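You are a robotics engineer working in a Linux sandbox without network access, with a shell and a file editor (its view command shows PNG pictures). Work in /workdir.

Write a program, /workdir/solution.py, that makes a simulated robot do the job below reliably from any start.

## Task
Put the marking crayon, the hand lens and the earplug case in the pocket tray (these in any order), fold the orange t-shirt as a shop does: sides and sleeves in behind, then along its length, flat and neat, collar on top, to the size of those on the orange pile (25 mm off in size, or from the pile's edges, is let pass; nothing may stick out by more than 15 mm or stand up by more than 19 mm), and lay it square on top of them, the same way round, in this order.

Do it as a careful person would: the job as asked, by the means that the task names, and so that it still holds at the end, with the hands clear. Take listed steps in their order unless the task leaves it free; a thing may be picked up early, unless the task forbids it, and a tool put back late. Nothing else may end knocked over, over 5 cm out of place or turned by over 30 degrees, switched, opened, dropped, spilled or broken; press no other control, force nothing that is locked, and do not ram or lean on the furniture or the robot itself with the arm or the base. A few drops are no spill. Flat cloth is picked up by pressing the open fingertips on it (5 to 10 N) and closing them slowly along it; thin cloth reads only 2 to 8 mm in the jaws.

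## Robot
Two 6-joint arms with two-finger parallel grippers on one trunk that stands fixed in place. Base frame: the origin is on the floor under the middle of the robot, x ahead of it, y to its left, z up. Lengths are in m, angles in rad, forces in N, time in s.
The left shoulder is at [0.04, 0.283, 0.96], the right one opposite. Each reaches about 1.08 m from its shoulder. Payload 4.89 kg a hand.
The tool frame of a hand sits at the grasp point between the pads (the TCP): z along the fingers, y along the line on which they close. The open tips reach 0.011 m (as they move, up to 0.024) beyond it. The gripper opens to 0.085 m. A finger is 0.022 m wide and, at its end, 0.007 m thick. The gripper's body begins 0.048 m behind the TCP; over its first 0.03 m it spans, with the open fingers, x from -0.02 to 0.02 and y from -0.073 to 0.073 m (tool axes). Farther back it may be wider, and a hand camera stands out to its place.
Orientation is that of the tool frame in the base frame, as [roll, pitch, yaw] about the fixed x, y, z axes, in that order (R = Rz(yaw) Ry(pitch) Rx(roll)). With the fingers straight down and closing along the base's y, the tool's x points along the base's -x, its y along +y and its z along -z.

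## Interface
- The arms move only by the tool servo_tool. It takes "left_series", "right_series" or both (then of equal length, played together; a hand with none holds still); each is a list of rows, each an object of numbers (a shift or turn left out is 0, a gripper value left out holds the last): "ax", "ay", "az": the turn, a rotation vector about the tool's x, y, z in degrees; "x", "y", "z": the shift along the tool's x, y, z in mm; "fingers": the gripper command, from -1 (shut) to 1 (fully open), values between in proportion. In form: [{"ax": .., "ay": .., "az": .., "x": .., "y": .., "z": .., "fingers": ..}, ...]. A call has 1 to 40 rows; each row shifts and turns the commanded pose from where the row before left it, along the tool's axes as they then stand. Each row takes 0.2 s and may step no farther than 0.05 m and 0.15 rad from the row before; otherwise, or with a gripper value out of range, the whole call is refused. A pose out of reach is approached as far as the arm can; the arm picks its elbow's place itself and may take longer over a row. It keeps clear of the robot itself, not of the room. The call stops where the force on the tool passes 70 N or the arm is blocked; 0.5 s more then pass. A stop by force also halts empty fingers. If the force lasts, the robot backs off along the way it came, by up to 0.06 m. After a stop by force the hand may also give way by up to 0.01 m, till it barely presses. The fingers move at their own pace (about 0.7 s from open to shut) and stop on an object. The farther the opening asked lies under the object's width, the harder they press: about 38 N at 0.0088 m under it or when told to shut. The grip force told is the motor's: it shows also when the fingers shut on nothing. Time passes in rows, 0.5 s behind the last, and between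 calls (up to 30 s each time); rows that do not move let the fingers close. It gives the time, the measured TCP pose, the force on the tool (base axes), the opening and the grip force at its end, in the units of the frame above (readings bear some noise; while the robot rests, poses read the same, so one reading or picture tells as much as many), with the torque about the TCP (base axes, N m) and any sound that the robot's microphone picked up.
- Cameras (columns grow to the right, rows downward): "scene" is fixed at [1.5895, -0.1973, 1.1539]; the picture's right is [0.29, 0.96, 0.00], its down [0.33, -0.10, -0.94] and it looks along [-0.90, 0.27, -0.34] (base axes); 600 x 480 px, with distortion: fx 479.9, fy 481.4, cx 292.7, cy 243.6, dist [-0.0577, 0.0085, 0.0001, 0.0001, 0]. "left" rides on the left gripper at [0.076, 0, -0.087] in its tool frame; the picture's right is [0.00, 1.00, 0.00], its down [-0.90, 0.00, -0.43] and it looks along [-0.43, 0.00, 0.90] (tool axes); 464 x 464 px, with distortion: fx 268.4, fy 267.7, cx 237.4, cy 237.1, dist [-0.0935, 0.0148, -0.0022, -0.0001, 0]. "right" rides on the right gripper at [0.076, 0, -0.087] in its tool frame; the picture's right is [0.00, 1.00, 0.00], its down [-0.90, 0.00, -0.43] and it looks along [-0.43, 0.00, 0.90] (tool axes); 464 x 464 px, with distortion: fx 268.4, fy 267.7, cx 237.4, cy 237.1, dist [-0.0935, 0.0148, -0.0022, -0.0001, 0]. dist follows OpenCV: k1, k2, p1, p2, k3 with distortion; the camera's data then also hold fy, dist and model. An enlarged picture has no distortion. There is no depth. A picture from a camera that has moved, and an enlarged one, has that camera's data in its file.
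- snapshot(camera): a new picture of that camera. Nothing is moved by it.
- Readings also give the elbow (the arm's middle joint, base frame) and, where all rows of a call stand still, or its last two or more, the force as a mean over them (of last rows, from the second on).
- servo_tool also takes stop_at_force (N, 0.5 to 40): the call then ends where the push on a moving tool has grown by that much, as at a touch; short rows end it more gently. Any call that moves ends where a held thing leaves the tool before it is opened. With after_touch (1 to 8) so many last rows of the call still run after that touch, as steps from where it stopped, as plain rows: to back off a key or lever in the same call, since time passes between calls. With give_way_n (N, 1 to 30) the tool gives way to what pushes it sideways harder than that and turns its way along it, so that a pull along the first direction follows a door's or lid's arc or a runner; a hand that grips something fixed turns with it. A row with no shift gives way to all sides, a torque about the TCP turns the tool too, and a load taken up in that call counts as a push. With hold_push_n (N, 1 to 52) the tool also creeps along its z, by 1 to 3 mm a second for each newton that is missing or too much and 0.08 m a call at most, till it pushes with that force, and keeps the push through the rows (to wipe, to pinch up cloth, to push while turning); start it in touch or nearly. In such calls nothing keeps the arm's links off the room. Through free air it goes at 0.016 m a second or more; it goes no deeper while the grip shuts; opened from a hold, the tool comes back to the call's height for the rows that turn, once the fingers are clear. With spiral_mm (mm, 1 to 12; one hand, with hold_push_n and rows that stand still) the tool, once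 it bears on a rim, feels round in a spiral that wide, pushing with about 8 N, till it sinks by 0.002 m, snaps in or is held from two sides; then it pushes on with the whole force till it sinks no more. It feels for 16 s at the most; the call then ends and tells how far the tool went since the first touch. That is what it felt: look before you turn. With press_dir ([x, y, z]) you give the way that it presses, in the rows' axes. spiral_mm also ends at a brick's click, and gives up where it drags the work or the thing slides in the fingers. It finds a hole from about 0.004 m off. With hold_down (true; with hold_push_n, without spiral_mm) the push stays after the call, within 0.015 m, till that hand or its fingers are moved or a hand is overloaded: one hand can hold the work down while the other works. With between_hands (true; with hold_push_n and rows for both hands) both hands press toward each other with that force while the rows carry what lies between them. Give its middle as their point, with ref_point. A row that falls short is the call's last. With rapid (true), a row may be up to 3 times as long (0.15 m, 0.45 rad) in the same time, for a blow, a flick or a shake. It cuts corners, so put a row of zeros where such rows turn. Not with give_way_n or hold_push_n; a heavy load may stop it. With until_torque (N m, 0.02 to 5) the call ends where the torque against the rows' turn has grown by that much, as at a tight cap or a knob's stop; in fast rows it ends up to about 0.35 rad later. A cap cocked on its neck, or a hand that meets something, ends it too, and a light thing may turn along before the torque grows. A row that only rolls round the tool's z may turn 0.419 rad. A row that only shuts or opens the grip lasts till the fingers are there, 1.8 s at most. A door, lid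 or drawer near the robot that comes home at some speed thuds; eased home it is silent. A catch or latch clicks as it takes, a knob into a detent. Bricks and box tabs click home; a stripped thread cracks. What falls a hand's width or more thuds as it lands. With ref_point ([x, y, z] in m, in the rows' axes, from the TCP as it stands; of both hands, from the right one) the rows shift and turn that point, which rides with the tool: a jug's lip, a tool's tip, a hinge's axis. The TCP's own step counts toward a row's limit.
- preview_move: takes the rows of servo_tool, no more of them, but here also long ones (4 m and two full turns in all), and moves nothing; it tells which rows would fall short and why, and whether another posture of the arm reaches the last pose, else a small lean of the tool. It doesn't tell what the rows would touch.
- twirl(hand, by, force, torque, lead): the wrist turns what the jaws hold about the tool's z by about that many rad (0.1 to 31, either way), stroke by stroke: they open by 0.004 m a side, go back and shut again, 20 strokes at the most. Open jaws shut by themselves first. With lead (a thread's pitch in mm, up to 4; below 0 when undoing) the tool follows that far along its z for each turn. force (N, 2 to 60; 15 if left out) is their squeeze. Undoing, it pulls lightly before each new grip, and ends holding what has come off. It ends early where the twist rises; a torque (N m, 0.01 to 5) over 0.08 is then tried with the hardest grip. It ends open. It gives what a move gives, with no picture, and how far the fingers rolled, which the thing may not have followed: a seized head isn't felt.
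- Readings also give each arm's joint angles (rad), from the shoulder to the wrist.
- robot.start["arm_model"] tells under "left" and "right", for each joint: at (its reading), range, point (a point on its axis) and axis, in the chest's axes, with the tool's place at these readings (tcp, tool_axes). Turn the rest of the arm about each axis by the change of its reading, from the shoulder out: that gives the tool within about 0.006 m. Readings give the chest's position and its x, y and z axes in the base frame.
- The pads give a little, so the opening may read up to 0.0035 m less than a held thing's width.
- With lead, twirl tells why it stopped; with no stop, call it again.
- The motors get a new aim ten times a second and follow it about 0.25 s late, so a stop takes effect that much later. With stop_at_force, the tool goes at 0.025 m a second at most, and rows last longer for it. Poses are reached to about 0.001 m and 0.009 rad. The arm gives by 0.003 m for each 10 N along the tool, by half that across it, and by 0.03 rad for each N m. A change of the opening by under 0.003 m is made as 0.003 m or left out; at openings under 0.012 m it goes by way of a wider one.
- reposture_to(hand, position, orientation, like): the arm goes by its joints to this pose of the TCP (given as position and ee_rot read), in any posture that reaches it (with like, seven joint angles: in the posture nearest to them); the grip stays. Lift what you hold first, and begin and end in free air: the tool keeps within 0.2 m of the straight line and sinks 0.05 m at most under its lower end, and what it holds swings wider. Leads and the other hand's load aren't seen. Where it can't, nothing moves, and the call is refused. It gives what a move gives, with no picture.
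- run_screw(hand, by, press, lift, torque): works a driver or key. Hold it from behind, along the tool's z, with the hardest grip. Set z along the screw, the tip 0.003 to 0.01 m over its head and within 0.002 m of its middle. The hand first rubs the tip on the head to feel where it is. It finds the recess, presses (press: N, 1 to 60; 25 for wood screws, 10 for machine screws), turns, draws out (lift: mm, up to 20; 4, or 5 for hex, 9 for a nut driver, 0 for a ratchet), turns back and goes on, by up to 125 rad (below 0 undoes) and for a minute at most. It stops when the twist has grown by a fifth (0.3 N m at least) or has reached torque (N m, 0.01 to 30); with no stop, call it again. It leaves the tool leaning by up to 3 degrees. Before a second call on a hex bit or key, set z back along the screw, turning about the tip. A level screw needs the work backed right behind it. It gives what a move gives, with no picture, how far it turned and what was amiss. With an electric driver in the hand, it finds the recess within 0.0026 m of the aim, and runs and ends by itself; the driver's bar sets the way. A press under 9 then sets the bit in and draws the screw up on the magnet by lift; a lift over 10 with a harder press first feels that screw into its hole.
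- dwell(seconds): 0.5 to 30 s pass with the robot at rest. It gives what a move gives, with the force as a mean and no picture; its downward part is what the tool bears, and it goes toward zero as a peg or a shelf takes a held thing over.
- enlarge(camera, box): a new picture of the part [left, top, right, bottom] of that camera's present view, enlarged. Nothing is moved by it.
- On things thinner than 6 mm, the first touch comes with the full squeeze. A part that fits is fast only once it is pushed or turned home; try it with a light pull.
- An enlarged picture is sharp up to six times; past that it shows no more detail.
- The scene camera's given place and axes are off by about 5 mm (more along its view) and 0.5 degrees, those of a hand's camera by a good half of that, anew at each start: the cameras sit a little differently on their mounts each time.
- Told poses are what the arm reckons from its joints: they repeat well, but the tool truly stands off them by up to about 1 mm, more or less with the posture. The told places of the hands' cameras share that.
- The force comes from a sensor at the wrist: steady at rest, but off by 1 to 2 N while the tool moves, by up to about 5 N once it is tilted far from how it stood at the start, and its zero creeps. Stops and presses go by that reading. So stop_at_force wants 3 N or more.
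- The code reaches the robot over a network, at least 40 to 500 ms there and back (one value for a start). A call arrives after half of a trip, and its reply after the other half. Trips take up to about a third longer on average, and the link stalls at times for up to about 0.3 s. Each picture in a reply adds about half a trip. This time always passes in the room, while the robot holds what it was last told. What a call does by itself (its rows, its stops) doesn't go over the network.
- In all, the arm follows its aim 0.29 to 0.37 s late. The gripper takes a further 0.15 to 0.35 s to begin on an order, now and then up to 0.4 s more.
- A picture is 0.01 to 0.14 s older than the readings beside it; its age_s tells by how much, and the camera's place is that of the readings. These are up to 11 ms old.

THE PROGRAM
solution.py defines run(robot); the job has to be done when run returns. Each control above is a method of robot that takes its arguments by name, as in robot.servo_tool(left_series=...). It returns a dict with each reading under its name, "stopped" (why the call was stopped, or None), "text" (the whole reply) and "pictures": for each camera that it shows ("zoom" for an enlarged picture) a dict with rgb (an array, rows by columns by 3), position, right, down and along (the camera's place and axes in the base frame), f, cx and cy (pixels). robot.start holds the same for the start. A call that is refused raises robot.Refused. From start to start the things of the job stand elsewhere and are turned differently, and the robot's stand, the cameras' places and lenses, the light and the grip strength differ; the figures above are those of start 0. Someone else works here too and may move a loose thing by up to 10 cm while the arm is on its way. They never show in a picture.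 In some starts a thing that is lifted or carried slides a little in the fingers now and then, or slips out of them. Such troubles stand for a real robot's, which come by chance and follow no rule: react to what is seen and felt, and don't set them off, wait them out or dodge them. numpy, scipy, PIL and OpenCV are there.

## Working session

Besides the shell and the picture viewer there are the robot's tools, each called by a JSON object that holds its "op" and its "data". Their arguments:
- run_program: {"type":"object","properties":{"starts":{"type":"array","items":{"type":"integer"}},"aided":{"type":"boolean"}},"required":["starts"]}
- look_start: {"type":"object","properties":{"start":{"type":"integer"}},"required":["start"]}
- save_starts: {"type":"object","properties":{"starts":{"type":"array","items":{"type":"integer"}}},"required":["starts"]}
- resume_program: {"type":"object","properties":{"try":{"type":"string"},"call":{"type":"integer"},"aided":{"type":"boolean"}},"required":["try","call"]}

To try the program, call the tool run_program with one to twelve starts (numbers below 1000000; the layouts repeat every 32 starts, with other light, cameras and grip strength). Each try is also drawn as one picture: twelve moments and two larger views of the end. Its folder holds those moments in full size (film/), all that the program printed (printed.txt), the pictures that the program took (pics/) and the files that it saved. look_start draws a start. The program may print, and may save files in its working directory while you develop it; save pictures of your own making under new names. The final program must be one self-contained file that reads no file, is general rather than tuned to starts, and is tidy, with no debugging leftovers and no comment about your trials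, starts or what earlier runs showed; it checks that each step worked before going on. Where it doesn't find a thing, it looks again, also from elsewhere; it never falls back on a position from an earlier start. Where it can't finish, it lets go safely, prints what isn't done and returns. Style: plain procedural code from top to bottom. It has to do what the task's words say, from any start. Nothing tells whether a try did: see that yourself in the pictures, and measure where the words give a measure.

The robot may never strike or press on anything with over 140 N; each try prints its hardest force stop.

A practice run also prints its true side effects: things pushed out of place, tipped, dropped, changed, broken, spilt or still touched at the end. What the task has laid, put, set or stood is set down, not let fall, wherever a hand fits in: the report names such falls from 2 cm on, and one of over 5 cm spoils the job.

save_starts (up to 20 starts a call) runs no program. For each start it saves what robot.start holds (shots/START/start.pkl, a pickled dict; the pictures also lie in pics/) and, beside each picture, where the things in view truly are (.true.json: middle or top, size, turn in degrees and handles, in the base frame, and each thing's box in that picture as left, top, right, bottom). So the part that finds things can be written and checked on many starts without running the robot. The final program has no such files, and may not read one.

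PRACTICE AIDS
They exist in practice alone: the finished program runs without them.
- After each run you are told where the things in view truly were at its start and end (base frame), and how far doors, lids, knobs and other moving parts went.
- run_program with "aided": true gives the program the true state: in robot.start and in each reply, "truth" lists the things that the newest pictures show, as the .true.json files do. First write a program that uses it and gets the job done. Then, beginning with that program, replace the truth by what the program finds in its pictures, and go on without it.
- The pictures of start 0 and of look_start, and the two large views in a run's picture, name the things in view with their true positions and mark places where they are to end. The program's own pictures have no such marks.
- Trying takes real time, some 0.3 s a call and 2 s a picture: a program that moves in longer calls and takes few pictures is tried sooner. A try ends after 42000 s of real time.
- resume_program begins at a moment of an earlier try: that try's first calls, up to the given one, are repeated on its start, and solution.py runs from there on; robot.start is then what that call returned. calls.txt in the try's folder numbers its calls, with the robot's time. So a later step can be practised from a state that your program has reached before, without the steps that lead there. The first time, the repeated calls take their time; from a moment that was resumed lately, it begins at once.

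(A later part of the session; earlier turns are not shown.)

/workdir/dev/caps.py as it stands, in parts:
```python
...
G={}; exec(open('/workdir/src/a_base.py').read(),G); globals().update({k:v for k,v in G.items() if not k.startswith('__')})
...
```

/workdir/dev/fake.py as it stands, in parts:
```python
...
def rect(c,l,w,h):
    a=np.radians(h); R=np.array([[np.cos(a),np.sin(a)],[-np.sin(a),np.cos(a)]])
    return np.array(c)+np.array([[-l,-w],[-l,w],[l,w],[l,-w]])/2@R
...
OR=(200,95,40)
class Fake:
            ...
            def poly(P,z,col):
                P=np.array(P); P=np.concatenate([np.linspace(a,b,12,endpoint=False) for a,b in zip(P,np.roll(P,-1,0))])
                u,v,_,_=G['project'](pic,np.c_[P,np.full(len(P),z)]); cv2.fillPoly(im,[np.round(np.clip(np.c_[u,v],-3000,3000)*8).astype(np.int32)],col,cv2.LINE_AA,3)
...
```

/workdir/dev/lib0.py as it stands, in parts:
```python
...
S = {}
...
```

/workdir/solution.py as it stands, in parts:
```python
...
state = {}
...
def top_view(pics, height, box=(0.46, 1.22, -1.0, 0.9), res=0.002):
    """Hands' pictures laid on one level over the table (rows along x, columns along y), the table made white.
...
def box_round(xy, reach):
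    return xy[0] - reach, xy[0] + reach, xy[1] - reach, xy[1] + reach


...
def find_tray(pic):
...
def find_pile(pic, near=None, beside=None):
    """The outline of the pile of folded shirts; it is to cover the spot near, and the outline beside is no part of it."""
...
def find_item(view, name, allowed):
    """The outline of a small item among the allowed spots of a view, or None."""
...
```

```bash
cd /workdir; cat src/d_cloth.py
```

```text
# ---------------------------------------------------------------- making room


def look_over(xy, hand=None):
    """A picture from high over a spot, with the other hand out of the way."""
    hand = hand or ("left" if xy[1] > 0.05 else "right")
    travel({hand: look_down(hand, xy[1], min(xy[0] - 0.13, 0.7)), OTHER[hand]: parking(OTHER[hand])},
           {hand: FULL_GAP for hand in HANDS})
    return picture(hand)


def tray_side():
    return corners_of(state["tray"])[:, 1].min()


def pile_side():
    return corners_of(state["pile"])[:, 1].max()


def look_at_tray(expected):
    for shift in OTHER_VIEWS:
        tray = find_tray(look_over(expected + np.multiply(shift, 0.5), "left"))
        log("tray", tray)  #DBG
        if tray:
            state["tray"] = tray
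            return
    raise Trouble("the tray cannot be made out")


def look_at_pile(expected, beside=None):
    for shift in OTHER_VIEWS:
        pile = find_pile(look_over(expected + np.multiply(shift, 0.5), "right"), expected, beside)
        log("pile", pile)  #DBG
        if pile:
            state["pile"] = pile
            return
    raise Trouble("the pile cannot be made out")


def draw_tray(goal):
    """Slides the tray sideways toward a spot, with the shut fingers inside its leading wall."""
    for _ in range(3):
        tray = state["tray"]
        distance = (goal - tray["centre"]) @ unit(tray["heading"] + 90)
        if abs(distance) < 0.015:
            return
        way = np.sign(distance) * unit(tray["heading"] + 90)
        inner = tray["centre"] + (tray["width"] / 2 - 0.024) * way
        poses = [tips_at("left", spot, 0.013, tray["heading"]) for spot in (inner, inner + (abs(distance) + 0.01) * way)]
        if any(pose is None for pose in poses):
            return
        travel({"left": leaned("left", raised(poses[0], 0.03))}, {"left": 0.0})
        if not move({"left": [poses[0]]}, 0.005, stop_at_force=4):
            move({"left": [poses[1], poses[1] - np.r_[0.006 * way, 0, 0, 0, 0]]}, 0.012)
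        log("tray drawn", st())  #DBG
        move({"left": [leaned("left", raised(where("left"), 0.05))]}, 0.025)
        look_at_tray(goal)


def draw_pile(goal, beside=None):
    """Slides the bare pile to a spot, with the open fingertips pressed on its middle."""
    for _ in range(3):
        centre = state["pile"]["centre"]
        if np.linalg.norm(goal - centre) < 0.012:
            return
        poses = [level_tips("right", spot, PILE_HEIGHT + 0.008, 0, FULL_GAP) for spot in (centre, goal)]
        if any(pose is None for pose in poses):
            raise Trouble("the pile is out of reach")
        lean = max(np.linalg.norm(pose[4:]) for pose in poses)
        travel({"left": parking("left")})
        travel({"right": level_tips("right", centre, PILE_HEIGHT + 0.008, 0, FULL_GAP, lean)}, {"right": FULL_GAP})
        play({"right": [where("right")] * 6}, hold_push_n=9)
        step = (goal - centre) * (1 + 0.005 / np.linalg.norm(goal - centre))
        move({"right": [where("right") + np.r_[step, 0, 0, 0, 0]]}, 0.02, hold_push_n=9)
        log("drawn", st())  #DBG
        look_at_pile(goal, beside)


def push_pile_home():
    """Pushes the pile back to where it stood, with the fingertips against its foot."""
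    home = state["home"]["pile"]
    for _ in range(5):
        pile = state["pile"]
        error = turned(home["centre"] - pile["centre"], -home["heading"])
        if np.abs(error).max() < 0.015 and abs(pile["heading"] - home["heading"]) < 12:
            return
        sideways = abs(error[1]) > 0.015
        face = (90 if error[1] > 0 else -90) if sideways else (0 if error[0] > 0 else 180)
        local = turned(error, -face)
        local[1] = np.clip(local[1], -0.25 * local[0], 0.25 * local[0])
        way, depth = home["heading"] + face, pile["width" if sideways else "length"] / 2
        step = turned(local, way)
        touch = pile["centre"] - turned([depth + 0.008, depth * local[1] / max(local[0], 0.01)], way)
        spots = (touch - 0.035 * unit(way), touch + step + 0.004 * unit(way))
        poses = [tips_at("right", spot, 0.005, wrap(way, 180), 24 * unit(way), FULL_GAP, way, 10) for spot in spots]
        log("push", error, poses)  #DBG
        if any(pose is None for pose in poses):
            return
        travel({"right": raised(poses[0], 0.03)}, {"right": FULL_GAP})
        move({"right": [poses[0]]}, 0.015)
        move({"right": [poses[1]]}, 0.018)
        log("pushed", st())  #DBG
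        move({"right": [where("right") - np.r_[0.03 * unit(way), -0.01, 0, 0, 0]]})
        look_at_pile(pile["centre"] + step)


def make_room():
    """Slides the tray, and if need be the pile, aside, so that the spread shirt fits where both hands reach it."""
    tray = state["tray"]
    hem = np.clip(pile_side() + SHIRT_LENGTH + 0.03, 0.33, 0.36)
    shift = min(hem + 0.035 - tray_side(), state["ends"][1] - 0.075 - tray["centre"][1], 0.16)
    if shift > 0.025:
        way = unit(tray["heading"] + 90)
        draw_tray(tray["centre"] + way * shift / way[1])
    hem = min(hem, tray_side() - 0.03)
    shift = min(pile_side() + SHIRT_LENGTH + 0.025 - hem, state["pile"]["centre"][1] - state["ends"][0] - 0.075)
    log("room", hem, shift, state["ends"])  #DBG
    if shift > 0.012:
        draw_pile(state["pile"]["centre"] - [0, shift])
    state["hem"] = min(max(hem, pile_side() + SHIRT_LENGTH + 0.015), tray_side() - 0.02)


# ---------------------------------------------------------------- handling cloth
# Both hands hold the cloth along a line. A stage of that line is [x, y, height of its middle, half its
# length, heading from the right hand to the left, height of the left hand over the middle, lean (2)].


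def stage(centre, height, half, direction=90.0, tilt=0.0, lean=(0.0, 0.0)):
    return np.r_[centre, height, half, direction, tilt, lean]


def stage_between(left, right):
    """The stage with the fingertips at these two points (x, y, height)."""
    line = np.subtract(left, right)
    middle = np.add(left, right) / 2
    return stage(middle[:2], middle[2], np.linalg.norm(line[:2]) / 2, heading(line) % 360, line[2] / 2)


def cloth_held():
    return all(gap_of(hand) > 0.0012 for hand in HANDS)


def pinch_pose(hand, spot, height, yaw, gap, lean):
    """Both fingertips level on a spot; the jaws are turned a little where the hand would not reach otherwise."""
    toward = np.sign(wrap(outward_of(hand, spot) - yaw, 180))
    poses = (level_tips(hand, spot, height, yaw + toward * twist, gap, lean) for twist in (0, 12, 24, 36))
    pose = next((pose for pose in poses if pose is not None), None)
    if pose is None:
        raise Trouble("the cloth lies out of reach")
    return pose


def pinch(spots, yaws, heights, gaps, leans=(0, 0), press=9):
    """Pinches up the cloth at two spots (left, right). Returns the hold, or None with both hands open again."""
    poses = {hand: pinch_pose(hand, spots[i], heights[i], yaws[i], gaps[i], leans[i]) for i, hand in enumerate(HANDS)}
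    log("pinch", np.round(spots, 3).tolist(), [np.round(p, 2).tolist() for p in poses.values()])  #DBG
    travel({hand: leaned(hand, raised(pose, 0.045)) for hand, pose in poses.items()}, dict(zip(HANDS, gaps)))
    move({hand: [pose] for hand, pose in poses.items()}, 0.025)
    if press:
        play({hand: [where(hand)] * 3 for hand in HANDS}, hold_push_n=press)
    log("down", st())  #DBG
    set_gaps({hand: 0.0 for hand in HANDS})
    log("shut", st())  #DBG
    play({hand: [raised(where(hand), rise) for rise in (0.008, 0.018, 0.019, 0.02, 0.021, 0.022)] for hand in HANDS},
         {hand: [0, 0, 0.0034, 0.0034, 0, 0] for hand in HANDS})
    log("held", st())  #DBG
    for _ in range(3):
        weak = [hand for hand in HANDS if reading(hand, "grip_force") < 12]
        if not weak:
            break
        play({hand: [raised(where(hand), rise) for rise in (0.0005, 0.001, 0.0015, 0.001, 0.0005, 0.0)] for hand in weak},
             {hand: [0.0034, 0.0034, 0.0034, 0, 0, 0] for hand in weak})
        log("again", st())  #DBG
    if not cloth_held():
        move({hand: [raised(where(hand), -0.012)] for hand in HANDS})
        let_go(np.zeros(2))
        return None
    at = stage_between(*[np.r_[spot, where(hand)[2] - poses[hand][2] + height] for spot, height, hand in zip(spots, heights, HANDS)])
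    at[4] = wrap(at[4] - 90) + 90
    return dict(stage=at, twist=[poses[hand][3] - at[4] for hand in HANDS], lean=[turned(poses[hand][4:], -at[4]) for hand in HANDS])


def hold_poses(hold, at):
    poses = {}
    for i, hand in enumerate(HANDS):
        xy = at[:2] + SIDE[hand] * at[3] * unit(at[4])
        poses[hand] = tips_at(hand, xy, at[2] + SIDE[hand] * at[5], hold["twist"][i] + at[4], turned(hold["lean"][i], at[4]) + at[6:])
    return poses


def can_hold(hold, at):
    return all(pose is not None for pose in hold_poses(hold, at).values())


def carry(hold, stages, step=0.042):
    """Takes the held line through the stages."""
    way, before = [], hold["stage"]
    for goal in stages:
        count = max(1, int(np.ceil(max(np.linalg.norm((goal - before)[:3]) / step, abs(goal[4] - before[4]) / 6))))
        way += [before + (goal - before) * (i + 1) / count for i in range(count)]
        before = goal
    poses = [hold_poses(hold, at) for at in way]
    if any(pose is None for pair in poses for pose in pair.values()):
        log("UNREACHABLE", np.array(stages))  #DBG
        raise Trouble("the cloth would have to be carried out of reach")
    stopped = move({hand: [pair[hand] for pair in poses] for hand in HANDS}, 0.0495)
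    if stopped or not cloth_held():
        raise Trouble("the cloth slipped or the hands were stopped")
    hold["stage"] = way[-1]


def pull_taut(hold, step, most):
    """Moves the hands apart until the cloth between them draws. Returns half their distance."""
    for _ in range(most):
        pull = (reading("right", "wrist_force") - reading("left", "wrist_force"))[:2] @ unit(hold["stage"][4]) / 2
        log("taut", hold["stage"][3] * 2, pull)  #DBG
        if pull > 1.8:
            break
        carry(hold, [hold["stage"] + [0, 0, 0, step / 2, 0, 0, 0, 0]])
    return hold["stage"][3]


def let_go(wipe, rise=0.012):
    """Opens both hands and draws them off the cloth, outward and up."""
    play({hand: [raised(where(hand), up) for up in (0.0005, 0.001, 0.0015, 0.002)] for hand in HANDS},
         {hand: 0.03 for hand in HANDS})
    move({hand: [leaned(hand, where(hand) + np.r_[wipe, up, 0, 0, 0]) for up in (rise, 0.06)] for hand in HANDS}, 0.03)


def look_at_shirt(xy=None, height=0.006):
    xy = np.array([state["edge"] + 0.2, state["hem"] - SHIRT_LENGTH / 2]) if xy is None else xy
    for shift in OTHER_VIEWS:
        shirt = find_shirt([look_over(xy + shift)], height)
        film(state["tag"])  #DBG
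        if shirt:
            return shirt
    raise Trouble("the shirt cannot be found")


def draw_over_edge(hold, y, far, direction=90.0):
    """Lowers the hanging shirt before the table and draws it flat over the table's edge."""
    edge, half = state["edge"], hold["stage"][3]
    while not can_hold(hold, stage((far + 0.035, y), 0.008, half, direction)) and far > edge + 0.3:
        far -= 0.005
    carry(hold, [stage((edge - 0.12, y), 0.1, half), stage((edge + 0.02, y), 0.05, half),
                 stage((edge + 0.27, y), 0.025, half, direction), stage((far, y), 0.008, half, direction)], 0.048)
    log("laid", where("left"), where("right"))  #DBG


# ---------------------------------------------------------------- folding


def spread_heap(shirt):
    """Lifts the heap by a shoulder and the hem corner of that side, and draws it flat, face up."""
    points = shirt["points"]
    middle = points.mean(0)
    axis = heading(np.linalg.svd(points - middle, full_matrices=False)[2][0]) % 180
    local = turned(points - middle, -axis)
    along = local[:, 0].min() + V["d"]
    shoulder = middle + turned([along, local[np.abs(local[:, 0] - along) < 0.006, 1].max() - 0.022], axis)
    reach = local @ unit(-35)
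    corner = middle + turned(local[reach > reach.max() - 0.025].mean(0), axis)
    hold = pinch((corner, shoulder), (axis - 180, axis), (0.003, V["h"]), (0.03, 0.04), press=0)
    if not hold:
        return
    edge, y = state["edge"], state["hem"] - 0.335
    hold["twist"] = [-180.0, 0.0]
    carry(hold, [hold["stage"] + [0, 0, 0.13, 0, 0, 0, 0, 0], stage((edge + 0.04, y), 0.5, 0.26), stage((edge - 0.13, y), 0.46, 0.27)], 0.048)
    half = pull_taut(hold, 0.016, 9)
    film("Ahang")  #DBG
    draw_over_edge(hold, state["hem"] - 0.02 - half, edge + 0.385, V["adir"])
    let_go(np.array([0.015, 0.0]))


def fold_first_side(shirt):
    """Hangs the shirt from its near fold line, so that this side falls behind, and draws it flat, face down."""
    points, edge = shirt["points"], state["edge"]
    near = points[:, 0].min()
    way, hem = edge_line(points, 90, -near - 0.34, -near - 0.1)
    offset = np.percentile(shirt["ink"] @ unit(way + 90), 99.5) + state["size"][1] / 2 - PRINT_WIDTH / 2
    log("hem", way, hem, offset)  #DBG
    hold = pinch(ends_of(points, way + 90, offset, 0.017), (way - 180, way), (0.008, 0.008), (0.04, 0.04))
    if not hold:
        return
    x, half = hold["stage"][0], hold["stage"][3]
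    y = state["hem"] - 0.017 - half
    carry(hold, [stage((x + 0.05, y), 0.15, half), stage((x + 0.05, y), 0.42, half), stage((edge - 0.12, y), 0.48, half + 0.002)], 0.048)
    pull_taut(hold, 0.005, 5)
    film("Bhang")  #DBG
    draw_over_edge(hold, y, edge + V["far"])
    let_go(np.array([V["wipe"], 0.0]), 0.004)


def fold_second_side(shirt):
    """Takes the open side by its hem corner and its sleeve, draws the shirt to the table's edge and folds that side over."""
    points, edge, gap = shirt["points"], state["edge"], 0.036
    top, hem = points[:, 1].min(), points[:, 1].max()
    way, far = edge_line(points, 0, top + 0.08, hem - 0.04)
    side = np.percentile(points[points[:, 1] > hem - 0.1] @ unit(way), 1)
    corner = ends_of(points, way, side + 0.015, 0.02)[1]
    outer = np.percentile(points[points[:, 1] < top + 0.3] @ unit(way), 1)
    sleeve = ends_of(points, way, max(outer + 0.03, np.array([edge + 0.028, top + 0.14]) @ unit(way)), 0.026)[0]
    local = turned([corner, sleeve], -way)
    radius = far - state["size"][1] - local[:, 0] - gap / 2
    log("second", way, far, side, radius)  #DBG
    hold = pinch((corner, sleeve), (way - 90, way + 90), (0.008, 0.008), (gap, gap))
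    if not hold:
        return
    ys = local[:, 1] - local[0, 1] + corner[1]

    def arc(angle, height):
        c, s = unit(angle)
        return stage_between(*[(edge + 0.017 - r * c, y, height + 0.75 * r * s) for r, y in zip(radius, ys)])

    carry(hold, [arc(0, 0.016)], 0.025)
    carry(hold, [arc(angle, 0.016) for angle in range(12, 181, 12)])
    film("Claid")  #DBG
    let_go(np.array([0.02, 0.0]))


def strip_of(shirt):
    """The shirt with its sides in, as a rectangle from collar to hem, and how far its sides stray from that."""
    points = shirt["points"]
    low, high = points[:, 1].min() + 0.07, points[:, 1].max() - 0.03
    near, far = edge_line(points, 180, -high, -low), edge_line(points, 0, low, high)
    way = (near[0] - 180 + far[0]) / 2 + 90
    local = turned(points, -way)
    ends = local[:, 0].min(), local[:, 0].max()
    slices = [local[np.abs(local[:, 0] - place) < 0.01, 1] for place in np.arange(ends[0] + 0.05, ends[1] - 0.02, 0.02)]
    sides = np.array([(s.min(), s.max()) for s in slices if len(s)])
    typical = np.median(sides, 0)
    log("sides", np.round((sides - typical) * 1000).astype(int).T.tolist())  #DBG
    return dict(centre=turned([np.mean(ends), typical.mean()], way), heading=way, length=ends[1] - ends[0],
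                width=typical[1] - typical[0], stray=np.abs(sides - typical).max(), points=points)


def end_spots(strip, end, inset):
    """The far and the near corner of the strip's collar end (0) or hem end (1), this far inside it."""
    across = strip["heading"] - 90
    middle = strip["centre"] @ unit(across)
    return [ends_of(strip["points"], across, middle + side * (strip["width"] / 2 - 0.026), inset)[end] for side in (1, -1)]


def fold_length(strip):
    """Takes the hem, draws the strip to where both hands reach its collar, and folds the hem over onto the shoulders."""
    length, way, gap = state["size"][0], strip["heading"], 0.055
    hold = pinch(end_spots(strip, 1, 0.016), (way - 90, way - 90), (0.011, 0.011), (gap, gap), (0, 30), 10)
    if not hold:
        return
    start, half, direction = hold["stage"][:2], hold["stage"][3] + 0.001, hold["stage"][4]

    def at(along, height):
        return stage(start + along * unit(way), height, half, direction)

    free = strip["length"] - 0.016 - gap / 2 - length
    shift = max(min(tray_side() - 0.03 - length, -0.1) + 0.5 - start[1], -0.15)
    while not can_hold(hold, at(shift + 0.02, 0.35)) and shift > -0.15:
        shift -= 0.01
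    collar = max(shift - 0.5, 0.016 - strip["length"])
    carry(hold, [at(-0.02, 0.16), at(shift, 0.35)], 0.035)
    film("Dlift")  #DBG
    carry(hold, [at(collar + length, free - 0.01), at(collar + 0.19, 0.18)], 0.035)
    state["tag"] = "Dlook"  #DBG
    view = top_view([picture("right")], 0.008)
    places = (view["xy"] - start) @ unit(way)
    part = coloured(view, "orange") & (np.abs(places - collar) < 0.11) & ~hidden_by(view, state["pile"], PILE_HEIGHT, 0.01)
    found = blobs(view, opened(view, part, 0.006), 0.002)
    log("collar", collar, places[found[0]].min() if found else None, start, shift)  #DBG
    if found:
        collar = places[found[0]].min()
    end = collar + length - free + 0.006
    carry(hold, [at(end + 0.04, 0.08), at(end, 0.026)], 0.03)
    film("Dlaid")  #DBG
    let_go(-0.02 * unit(way))


def bring_pile(packet):
    """Slides the pile beside the folded shirt, where both hands reach over it."""
    pile = state["pile"]
    y = corners_of(packet)[:, 1].min() - 0.035 - (pile_side() - pile["centre"][1])
    for x in np.arange(state["edge"] + 0.2, state["edge"] + 0.09, -0.01):
        corner = np.array([x, y]) + turned([pile["length"] / 2 - 0.03, pile["width"] / 2 - 0.026], pile["heading"])
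        if tips_at("left", corner, PILE_HEIGHT + 0.01, pile["heading"] - 90, 30 * unit(pile["heading"] - 90), most=4) is not None:
            break
    draw_pile(np.array([x, y]), packet)


def stack(packet):
    """Takes the folded shirt by shoulders and hem, turns it in the air, and lays it face up on the pile."""
    way, gap = packet["heading"], V["egap"]
    far, near = end_spots(packet, 0, V["einset"])
    taken = np.mean([far, near], 0) @ unit(way) + gap / 2 - (packet["centre"] @ unit(way) - packet["length"] / 2)
    hang = packet["length"] - taken
    hold = pinch((near, far), (way - 90, way - 90), (0.022, 0.022), (gap, gap), (30, 0), 10)
    if not hold:
        return
    start, half, direction = hold["stage"][:2], hold["stage"][3] + 0.001, hold["stage"][4]
    pile = state["pile"]
    square = pile["heading"] + 90 + direction - way - 90

    def over_pile(along, height):
        return stage(spot_of(pile, along + 0.006 - packet["length"] / 2), PILE_HEIGHT + height, half, square)

    carry(hold, [stage(start + 0.04 * unit(way), 0.14, half, direction), stage(start + 0.1 * unit(way), hang + 0.1, half, direction)], 0.035)
    film("Elift")  #DBG
    carry(hold, [over_pile(-0.025, hang + 0.06)], 0.03)
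    film("Ehang")  #DBG
    carry(hold, [over_pile(-0.02, hang - 0.025), over_pile(hang - 0.09, 0.11), over_pile(hang - 0.03, 0.05), over_pile(hang - 0.003, 0.016)], 0.028)
    film("Elaid")  #DBG
    let_go(V["ewipe"] * unit(pile["heading"]), 0.004)
```

```bash
cd /workdir; cat src/e_run.py; cat dev/fake.py; cat dev/sheet.py; cat dev/caps.py; cat dev/build.py; cat tmp/t.py
```

```text
def run(robot):
    state.update(robot=robot, reply=robot.start, t0=time.time())
    state["aim"] = {hand: measured(hand) for hand in HANDS}
    i = int(os.getcwd().split("start")[-1]) // 32 % 12
    V.update(d=(0.025, 0.045, 0.065)[i % 3], h=(0.018, 0.008)[i // 3 % 2], adir=(90, 84)[i // 6], far=(0.44, 0.42)[i % 2], wipe=(0.02, 0.045)[i // 2 % 2],
             egap=(0.055, 0.07)[i % 2], einset=(0.024, 0.03)[i % 2], ewipe=(0.025, 0.055)[i // 2 % 2])
    log(i, V)
    try:
        find_places()
        state["size"] = (0.361, 0.28)
        try:
            stow_items()
        except Trouble as e:
            log("ITEMS FAIL", e)
        state["tag"] = "R"
        make_room()
        state["tag"] = "H"
        spread_heap(look_at_shirt(np.array([0.8, state["home"]["tray"]["centre"][1] - 0.38]), 0.01))
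        state["tag"] = "A"
        fold_first_side(look_at_shirt())
        state["tag"] = "B"
        fold_second_side(look_at_shirt())
        state["tag"] = "C"
        strip = strip_of(look_at_shirt()); log("strip", dict(strip, points=0))
        fold_length(strip)
        state["tag"] = "D"
        packet = strip_of(look_at_shirt(np.array([state["edge"] + 0.16, 0.05]), 0.012)); log("packet", dict(packet, points=0))
        state["tag"] = "P"
        bring_pile(packet)
        stack(packet)
        for tag in ("E", "F"):
            state["tag"] = tag
            view = top_view([look_over(state["pile"]["centre"], "right")], PILE_HEIGHT + 0.012, (0.4, 1.16, -1.0, 0.9))
            cv2.imwrite(tag + ".png", np.clip(view["rgb"][..., ::-1] * 170, 0, 255).astype(np.uint8)); film(tag)
            if tag == "E":
                push_pile_home()
        draw_tray(state["home"]["tray"]["centre"])
    except Exception:
        import traceback; log("FAIL", traceback.format_exc()[-700:], st()); film("X")
"""offline stand-in: python3 dev/fake.py START...  (runs solution.py in tmp/fake_startN; checks rows, reach, arm clearance)"""
import sys,os,pickle,numpy as np,cv2,shutil,glob
from scipy.spatial.transform import Rotation as Rot
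sys.path.insert(0,'/workdir/dev')
from lib0 import ray
import caps
from heapfit import fit,T
class Refused(Exception): pass
def rect(c,l,w,h):
    a=np.radians(h); R=np.array([[np.cos(a),np.sin(a)],[-np.sin(a),np.cos(a)]])
    return np.array(c)+np.array([[-l,-w],[-l,w],[l,w],[l,-w]])/2@R
HEAP=[(.74,-.255),(.70,-.25),(.63,.02),(.645,.04),(.64,.27),(.775,.27),(.80,.283),(.825,.26),(.82,.22),(.875,.14),(.845,-.08),(.79,-.24)]
OR=(200,95,40)
class Fake:
    Refused=Refused
    def __init__(s,n):
        st=s.start=pickle.load(open(f'/workdir/shots/{n}/start.pkl','rb')); s.t=0; s.calls=0; s.worst=(9,); s.bad=[]
        s.p={h:np.array(st[h+'_position'],float) for h in('left','right')}
        s.R={h:Rot.from_euler('xyz',st[h+'_ee_rot']).as_matrix() for h in s.p}; s.g={h:.085 for h in s.p}; s.held={}
        t=T(n); s.heap=fit(n)[0](HEAP); s.edge=.63 if n in(4,6,17,18,28) else .58; c=t['orange t-shirt']['centre']
        q=t.get('pocket tray',dict(top=(.8,.7),yaw=-90)); s.tray=rect(q['top'][:2],.14,.22,q['yaw'])
        s.pile=np.array([{0:.84,6:.96,14:.89}.get(n,c[0]+.06),c[1]-.575]); s.ph=(n*7)%20-10
        s.items={k:[np.array(t[k]['centre'][:2]),t[k]['yaw']+(0 if k=='earplug case' else 90)] for k in('marking crayon','earplug case','hand lens')}
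    def rep(s,**k):
        r=dict(time=s.t,stopped=None,text='',pictures={}); s.calls+=1
        for h in s.p:
            r.update({h+'_position':list(s.p[h]),h+'_ee_rot':list(Rot.from_matrix(s.R[h]).as_euler('xyz')),h+'_wrist_force':[0,-3*caps.SIDE[h],0],h+'_torque':[0,0,0],h+'_finger_gap':max(s.g[h]+(.009 if h in s.held else 0),.005),h+'_grip_force':30})
        r.update(k); return r
    def pose(s,h): return caps.pose_of(s.p[h],s.R[h])
    def servo_tool(s,left_series=None,right_series=None,**o):
        S={h:r for h,r in(('left',left_series),('right',right_series)) if r is not None}; n={len(r) for r in S.values()}
        assert len(n)==1 and 1<=max(n)<=40; k=3 if o.get('rapid') else 1; tag=G['state'].get('tag')
        for i in range(max(n)):
            for h,rows in S.items():
                r=rows[i]; d=np.array([r.get(a,0) for a in'xyz'])/1e3; w=np.radians([r.get('a'+a,0) for a in'xyz'])
                if np.linalg.norm(d)>.05*k or np.linalg.norm(w)>.15*k: raise Refused('row too long %s %s'%(d,w))
                a=s.pose(h); step=s.R[h]@d; s.p[h]=s.p[h]+step; s.R[h]=s.R[h]@Rot.from_rotvec(w).as_matrix(); b=s.pose(h)
                if not caps.reachable(h,b,-0.004): s.bad.append((tag,h,np.round(b,2).tolist()))
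                tip=b[:2]+.02*s.R[h][:2,2]
                if h in s.held: it=s.items[s.held[h]]; it[0]=b[:2]+caps.turned(it[0]-a[:2],b[3]-a[3]); it[1]+=b[3]-a[3]
                elif 'hold_push_n' in o and s.g[h]>.08: s.pile+=step[:2]
                elif 'hold_push_n' in o and s.g[h]<.001:
                    for it in s.items.values():
                        if np.linalg.norm(it[0]-tip)<.03: it[0]=it[0]+step[:2]
                elif s.g[h]>.08 and b[2]<.78 and np.abs(caps.turned(tip-s.pile,-s.ph))[0]<.187 and np.abs(caps.turned(tip-s.pile,-s.ph))[1]<.147: s.pile+=step[:2]
                if 'fingers' in r:
                    assert -1<=r['fingers']<=1; g=(r['fingers']+1)/2*.085
                    if g>s.g[h]: s.held.pop(h,0)
                    elif 0<g<s.g[h]-.015 and b[2]<.775 and tag=='I':
                        for k2,it in s.items.items():
                            if np.linalg.norm(it[0]-tip)<.035: s.held[h]=k2
                    s.g[h]=g
            c=caps.clearance(s.pose('left'),s.pose('right'))
            if c<s.worst[0]: s.worst=(round(c,3),tag)
        s.t+=.2*max(n)+.7
        return s.rep(stopped='as much as was asked') if o.get('stop_at_force')==3 else s.rep()
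    def dwell(s,seconds): s.t+=seconds; return s.rep()
    def snapshot(s,camera):
        pic=dict(s.start['pictures'][camera]); s.t+=.3
        if camera!='scene':
            p,R=s.p[camera],s.R[camera]; S=G['state']; tag=S.get('tag','I'); e=s.edge
            pic.update(position=p+R@[.076,0,-.087],right=R@[0,1,0],down=R@[-.903,0,-.43],along=R@[-.43,0,.903])
            im=np.full((464,464,3),150,np.uint8)
            def poly(P,z,col):
                P=np.array(P); P=np.concatenate([np.linspace(a,b,12,endpoint=False) for a,b in zip(P,np.roll(P,-1,0))])
                u,v,_,_=G['project'](pic,np.c_[P,np.full(len(P),z)]); cv2.fillPoly(im,[np.round(np.clip(np.c_[u,v],-3000,3000)*8).astype(np.int32)],col,cv2.LINE_AA,3)
            poly(rect((e-.1,p[1]),.2,1.1,0),.74,(175,175,175)); poly(s.tray,.766,(50,85,170)); poly(rect(s.pile,.363,.283,s.ph),.772,OR)
            yt=min(s.tray[:,1].min(),.62); y=yt-.36
            if tag in('I','H',''): poly(s.heap,.75,OR)
            elif tag=='A': poly(rect((e+.21,y),.42,.67,1),.746,OR); poly(rect((e+.23,y-.14),.186,.08,1),.746,(70,50,120))
            elif tag=='B': poly(rect((e+.17,y),.28,.68,-1),.746,OR); poly(rect((e+.17,y-.14),.186,.08,-1),.746,(70,50,120))
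            elif tag in('D','P'): poly(rect((e+.21,min(.07,yt-.16)),.36,.28,1),.754,OR)
            for k,(c,h) in s.items.items():
                if k=='hand lens': poly(rect(c+.007*caps.unit(h),.04,.023,h),.752,(215,215,215)); poly([c-.018*caps.unit(h)+.012*caps.unit(a) for a in range(0,360,30)],.752,(25,25,25))
                else: poly(rect(c,*G['ITEMS'][k],h),.752,(220,190,30) if k[0]=='m' else (30,140,60))
            pic['rgb']=im
        return s.rep(pictures={camera:pic})
for n in map(int,sys.argv[1:]):
    d=f'/workdir/tmp/fake_start{n}'; shutil.rmtree(d,ignore_errors=True); os.makedirs(d); os.chdir(d)
    G={}; exec(compile(open('/workdir/solution.py').read(),'solution.py','exec'),G)
    r=Fake(n%32); G['run'](r); L=open('log.txt').read()
    print(n,'sim %.0f s, %d calls, clear'%(r.t,r.calls),r.worst,'unreach',len(r.bad),r.bad[:1],'slides',L.count('slide'),'looks',L.count('] items'),L[L.index('FAIL'):][-620:-250] if 'FAIL' in L else '')
    for f in glob.glob('*.pkl'): os.remove(f)
"""python3 dev/sheet.py RUN out.png tag1,tag2,... [starts] [H] [cols]: rows=starts, cols=tags (png = ortho, else scene pkl)"""
import sys,glob,pickle,cv2,numpy as np,os
run,out,tags=sys.argv[1:4]; tags=tags.split(',')
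ds=sorted(glob.glob(f'/workdir/runs/{run}_start*'),key=lambda d:int(d.split('start')[-1]))
if len(sys.argv)>4 and sys.argv[4]!='all': ds=[f'/workdir/runs/{run}_start{s}' for s in sys.argv[4].split(',')]
H=int(sys.argv[5]) if len(sys.argv)>5 else 200
cols=int(sys.argv[6]) if len(sys.argv)>6 else len(tags)
W=int(H*1.4); cells=[]
for d in ds:
    yt=0.38
    try:
        import re
        l=[l for l in open(d+'/log.txt') if ' places ' in l][0]
        yt=float(re.findall(r'array\(\[\s*([-\d.]+)\s*,\s*([-\d.]+)',l)[0][1])
    except Exception: pass
    for t in tags:
        im=np.zeros((H,W,3),np.uint8)
        if os.path.exists(f'{d}/{t}.png'):
            a=cv2.imread(f'{d}/{t}.png')
            if a.shape[:2]==(380,950):
                yc=yt-0.42
                if t[0] in 'EF':
                    m=cv2.inRange(cv2.cvtColor(a,cv2.COLOR_BGR2HSV),(2,110,40),(17,255,255))>0
                    if m.any(): yc=np.median(np.nonzero(m)[1])*0.002-1.0
                c=int(np.clip((yc+1.0)/0.002,217,950-217))
                a=a[25:335,c-217:c+217]
            im=cv2.resize(a,(W,H),interpolation=cv2.INTER_AREA if H<310 else cv2.INTER_CUBIC)
        else:
            fs=sorted(glob.glob(f'{d}/p*_{t}_scene.pkl'))
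            if fs:
                pic=pickle.load(open(fs[-1],'rb'))[0]
                q=np.array([0.75,yt-0.4,0.88])-pic['position']; z=q@pic['along']
                u,v=pic['cx']+pic['f']*(q@pic['right'])/z,pic['cy']+pic['f']*(q@pic['down'])/z
                big=any(k in t for k in ('hang','lift','over'))
                hh=min(235,int(pic['f']*(0.36 if big else 0.27)/z))
                if big: v-=hh*0.3
                a=cv2.getRectSubPix(np.ascontiguousarray(pic['rgb'][:,:,::-1]),(int(hh*2.8),2*hh),(float(u),float(v)))
                im=cv2.resize(a,(W,H),interpolation=cv2.INTER_AREA if H<2*hh else cv2.INTER_CUBIC)
        cv2.putText(im,d.split('start')[-1]+' '+t,(3,13),0,0.45,(0,0,0),3); cv2.putText(im,d.split('start')[-1]+' '+t,(3,13),0,0.45,(0,255,255),1)
        cells.append(im)
while len(cells)%cols: cells.append(cells[0]*0)
cv2.imwrite(out,np.vstack([np.hstack(cells[i:i+cols]) for i in range(0,len(cells),cols)]))
import numpy as np
G={}; exec(open('/workdir/src/a_base.py').read(),G); globals().update({k:v for k,v in G.items() if not k.startswith('__')})
def balls(hand,pose):
    axes=axes_of(pose); base=np.array([0.06,0.42*SIDE[hand],0.96]); offset=-0.133*SIDE[hand]
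    wrist=pose[:3]-0.242*axes[:,2]; w=wrist-base; radius=np.hypot(w[0],w[1])
    across=np.r_[unit(heading(w)-np.degrees(np.arcsin(offset/radius))+90),0]
    outward=np.cross(axes[:,2],across); outward/=np.linalg.norm(outward)
    w2=wrist-0.1*outward; fe=w2-offset*across
    d=fe-base; L=min(np.linalg.norm(d),0.8169); a=(0.425**2-0.392**2+L*L)/(2*L); u=d/np.linalg.norm(d)
    up=np.cross(u,across); up*=np.sign(up[2]); elbow=base+a*u+np.sqrt(max(0.425**2-a*a,0))*up
    S=[(pose[:3]+0.02*axes[:,2],pose[:3]-0.05*axes[:,2],0.02),(pose[:3]-0.07*axes[:,2],wrist-0.02*axes[:,2],0.042),
       (pose[:3]+axes@[0.076,0,-0.087],pose[:3]+axes@[0.076,0,-0.12],0.025),(wrist+0.02*outward,w2,0.042),(w2,fe,0.042),(fe,elbow,0.042)]
    return np.array([np.r_[p+(q-p)*t,r,i] for i,(p,q,r) in enumerate(S) for t in np.linspace(0,1,12)])
def clearance(l,r,why=False):
    A,B=balls('left',l),balls('right',r)
    D=np.linalg.norm(A[:,None,:3]-B[None,:,:3],axis=2)-A[:,None,3]-B[None,:,3]
    i,j=np.unravel_index(D.argmin(),D.shape)
    return (round(D.min(),3),int(A[i,4]),int(B[j,4])) if why else D.min()
if __name__=='__main__':
    import re
    for line in open('/workdir/runs/011_start0/log.txt'):
        m=re.match(r'\[\S+\] left (\S+) (\S+) (\S+) (\S+) \[(.*?)\] (.*)',line)
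        if m:
            y,z,fl,nl=map(float,m.groups()[:4]); far=np.array(m.group(5).split(),float); k=re.search(r'\(row (\d+)',m.group(6)); k=int(k.group(1))-1 if k else 20
            print(y,z,fl,nl,k,clearance(far,make_pose((0.56+0.01*k,y),z,0,(nl,0)),True))
import sys,re
final='--final' in sys.argv
fs=[a for a in sys.argv[1:] if not a.startswith('--')]
t=''.join(open('/workdir/src/'+f+'.py').read().rstrip('\n')+'\n' for f in fs)
if final:
    t=''.join(l for l in t.splitlines(True) if '#DBG' not in l)
    t=re.sub(r'\n{4,}','\n\n\n',t)
compile(t,'solution.py','exec')
open('/workdir/solution.py','w').write(t); print(len(t.splitlines()),'lines')
import sys,glob,pickle,time,os; os.chdir('/workdir/tmp')
exec(open('/workdir/solution.py').read())
state['t0']=0; state['reply']={'time':0}
for d in sorted(glob.glob('/workdir/runs/012_start*')):
    L=lambda f:pickle.load(open(f,'rb'))
    P=[L(glob.glob(d+'/p00%d_*'%k)[0])[0] for k in (1,2)]
    state['edge']=find_table_edge(P); state['tray']=find_tray(P[0]); state['pile']=find_pile(P[1])
    if not(state['tray'] and state['pile']): print(d,'no'); continue
    e=(find_table_end(P[1], corners_of(state["pile"])[:, 1].min() - 0.01, -1),find_table_end(P[0], corners_of(state["tray"])[:, 1].max() + 0.01, 1))
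    errs={n:[] for n in ITEMS}; miss={n:0 for n in ITEMS}
    for f in sorted(glob.glob(d+'/p*_I_*')):
        p,t=L(f)
        for th in t or []:
            if th['name'] in('earplug case','marking crayon') and th['centre'][2]<0.756:
                near=p['position'][2]<1.1
                v=top_view([p],0.011,box_round(th['centre'],0.12),0.001 if near else 0.002)
                if not v['seen'][np.linalg.norm(v['xy']-th['centre'][:2],axis=2)<0.05].all(): continue
                it=find_item(v,th['name'],v['seen'])
                if it is None: miss[th['name']]+=1
                else: errs[th['name']].append((np.linalg.norm(it['centre']-th['centre'][:2])*1000,abs(wrap(it['heading']-th['yaw']-(90 if th['name'][0]=='m' else 0),180))))
    ink=[]
    for f in glob.glob(d+'/p*_A_right*'):
        s=find_shirt([L(f)[0]]); ink=np.round(np.ptp(s['ink'],axis=0),3) if s['ink'] is not None else None
    print(d[-3:],np.round(e,2),round(e[1]-e[0],2),'tray',round(e[1]-state['tray']['centre'][1],2),'pile',round(state['pile']['centre'][1]-e[0],2),{n[0]:(len(errs[n]),miss[n],np.round(np.max(errs[n],0)).tolist()) for n in errs if errs[n]},ink)
```

View /workdir/start0/pics/000_scene.png

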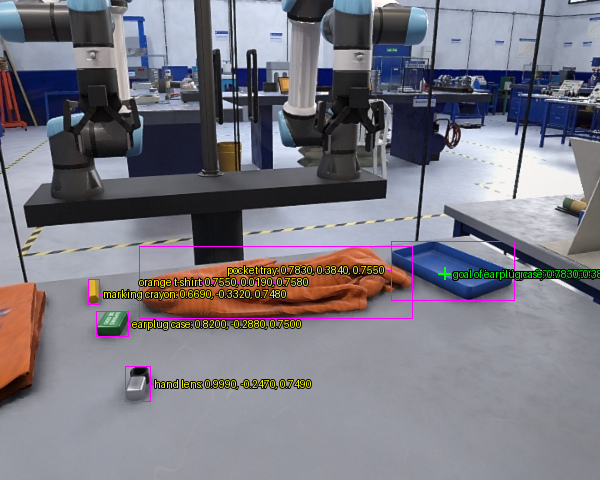

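```bash
cd /workdir; python3 - <<'E'
s=open('dev/fake.py').read()
a=s.index("            yt=min(s.tray"); b=s.index("            for k,(c,h) in s.items.items():\n                if k=='hand lens'")
s=s[:a]+'''            hem=S.get('hem',.3); y=hem-.342; INK=(70,50,120)
            if tag in('I','H','R',''): poly(s.heap,.75,OR)
            elif tag=='A': poly(rect((e+.2,y),.4,.685,1),.746,OR); poly(rect((e+.19,y-.14),.186,.08,1),.746,INK)
            elif tag=='B':
                f=e+G['V']['far']+.015; poly(rect((f-.185,y),.37,.685,0),.746,OR); poly([(f-.36,y-.33),(max(f-.5,e),y-.27),(max(f-.5,e),y-.12),(f-.36,y-.08)],.746,OR)
            elif tag=='C': poly(rect((e+.157,y),.28,.685,-1),.746,OR)
            elif tag=='Dlook': poly(rect((e+.157,-.02),.28,.2,-1),.746,OR)
            elif tag in('D','P'): poly(rect((e+.157,.06),.28,.36,-1),.754,OR)
'''+s[b:]
s=s.replace("                elif 'hold_push_n' in o and s.g[h]>.08:","                elif h=='left' and s.g[h]<.001 and b[2]<.785 and tag in('R','F') and abs(step[2])<.002: s.tray=s.tray+step[:2]*.9\n                elif 'hold_push_n' in o and s.g[h]>.08:")
s=s.replace("poly(s.tray,.766","poly(rect((.9,s.e1+.2),.8,.4,0),.74,(110,110,110)); poly(rect((.9,s.e1-1.39-.2),.8,.4,0),.74,(110,110,110)); poly(s.tray,.766")
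s=s.replace("        s.pile=np.array","        s.e1=q['top'][1]+.2\n        s.pile=np.array")
s=s.replace("'slides',","'hem %.2f'%G['state'].get('hem',0),'slides',")
open('dev/fake.py','w').write(s)
E
python3 dev/build.py a_base b_vision c_items d_cloth e_run; time python3 dev/fake.py 0 33 66 101 3 4 8 28
```

```text
1188 lines
0 sim 282 s, 205 calls, clear (np.float64(0.009), 'C') unreach 0 [] hem 0.33 slides 0 looks 6 
33 sim 331 s, 243 calls, clear (np.float64(0.01), 'C') unreach 0 [] hem 0.36 slides 1 looks 10 
66 sim 288 s, 208 calls, clear (np.float64(0.011), 'C') unreach 0 [] hem 0.33 slides 0 looks 6 
101 sim 235 s, 172 calls, clear (np.float64(0.045), 'C') unreach 0 [] hem 0.45 slides 0 looks 4 
3 sim 314 s, 224 calls, clear (np.float64(0.025), 'C') unreach 0 [] hem 0.20 slides 0 looks 7 
4 sim 309 s, 221 calls, clear (np.float64(0.028), 'C') unreach 0 [] hem 0.26 slides 0 looks 7 
8 sim 298 s, 214 calls, clear (np.float64(0.0), 'C') unreach 0 [] hem 0.21 slides 0 looks 7 
28 sim 303 s, 217 calls, clear (np.float64(0.034), 'C') unreach 0 [] hem 0.22 slides 0 looks 7 
real	1m44.036s
user	1m33.660s
sys	0m11.626s
```

```bash
cd /workdir; cat > tmp/t2.py <<'E'
import sys,glob,pickle,time,os; os.chdir('/workdir/tmp')
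exec(open('/workdir/solution.py').read())
state['t0']=0; state['reply']={'time':0}
L=lambda f:pickle.load(open(f,'rb'))
cells=[]
for d in sorted(glob.glob('/workdir/runs/012_start*')):
    k=0
    for f in sorted(glob.glob(d+'/p*_I_*')):
        p,t=L(f)
        for th in t or []:
            if th['name'] in('earplug case',) and th['centre'][2]<0.756:
                near=p['position'][2]<1.1
                v=top_view([p],0.011,box_round(th['centre'],0.06),0.001 if near else 0.002)
                if not v['seen'][np.linalg.norm(v['xy']-th['centre'][:2],axis=2)<0.05].all(): continue
                it=find_item(v,th['name'],v['seen'])
                if (it is None or np.linalg.norm(it['centre']-th['centre'][:2])>0.009) and k<4:
                    k+=1
                    im=cv2.resize(np.clip(v['rgb'][...,::-1]*150,0,255).astype(np.uint8),(160,160),interpolation=cv2.INTER_NEAREST)
                    cv2.putText(im,d[-3:]+' '+os.path.basename(f)[:4]+(' miss' if it is None else ''),(2,12),0,.4,(0,0,255),1); cells.append(im)
while len(cells)%7: cells.append(cells[0]*0)
cv2.imwrite('o.png',np.vstack([np.hstack(cells[i:i+7]) for i in range(0,len(cells),7)]))
for s in (101,301):
    d='/workdir/runs/012_start%d'%s
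    P=[L(glob.glob(d+'/p00%d_*'%k)[0])[0] for k in (1,2)]
    print(s,find_tray(P[0]),find_pile(P[1]))
    cv2.imwrite('f%d.png'%s,np.hstack([p['rgb'][...,::-1] for p in P]))
E
python3 tmp/t2.py; python3 -c "
import cv2,numpy as np
cv2.imwrite('/workdir/tmp/f.png',np.vstack([cv2.imread('/workdir/tmp/f101.png'),cv2.imread('/workdir/tmp/f301.png')])[::1])"
```

```text
101 None {'centre': array([ 0.8067345 , -0.28181873]), 'length': 0.35981048583984376, 'width': 0.27655648803710936, 'heading': -4.573921203613281}
301 {'centre': array([0.82065381, 0.37526929]), 'length': 0.22514132690429686, 'width': 0.14159585571289063, 'heading': -11.309928894042969} None
```

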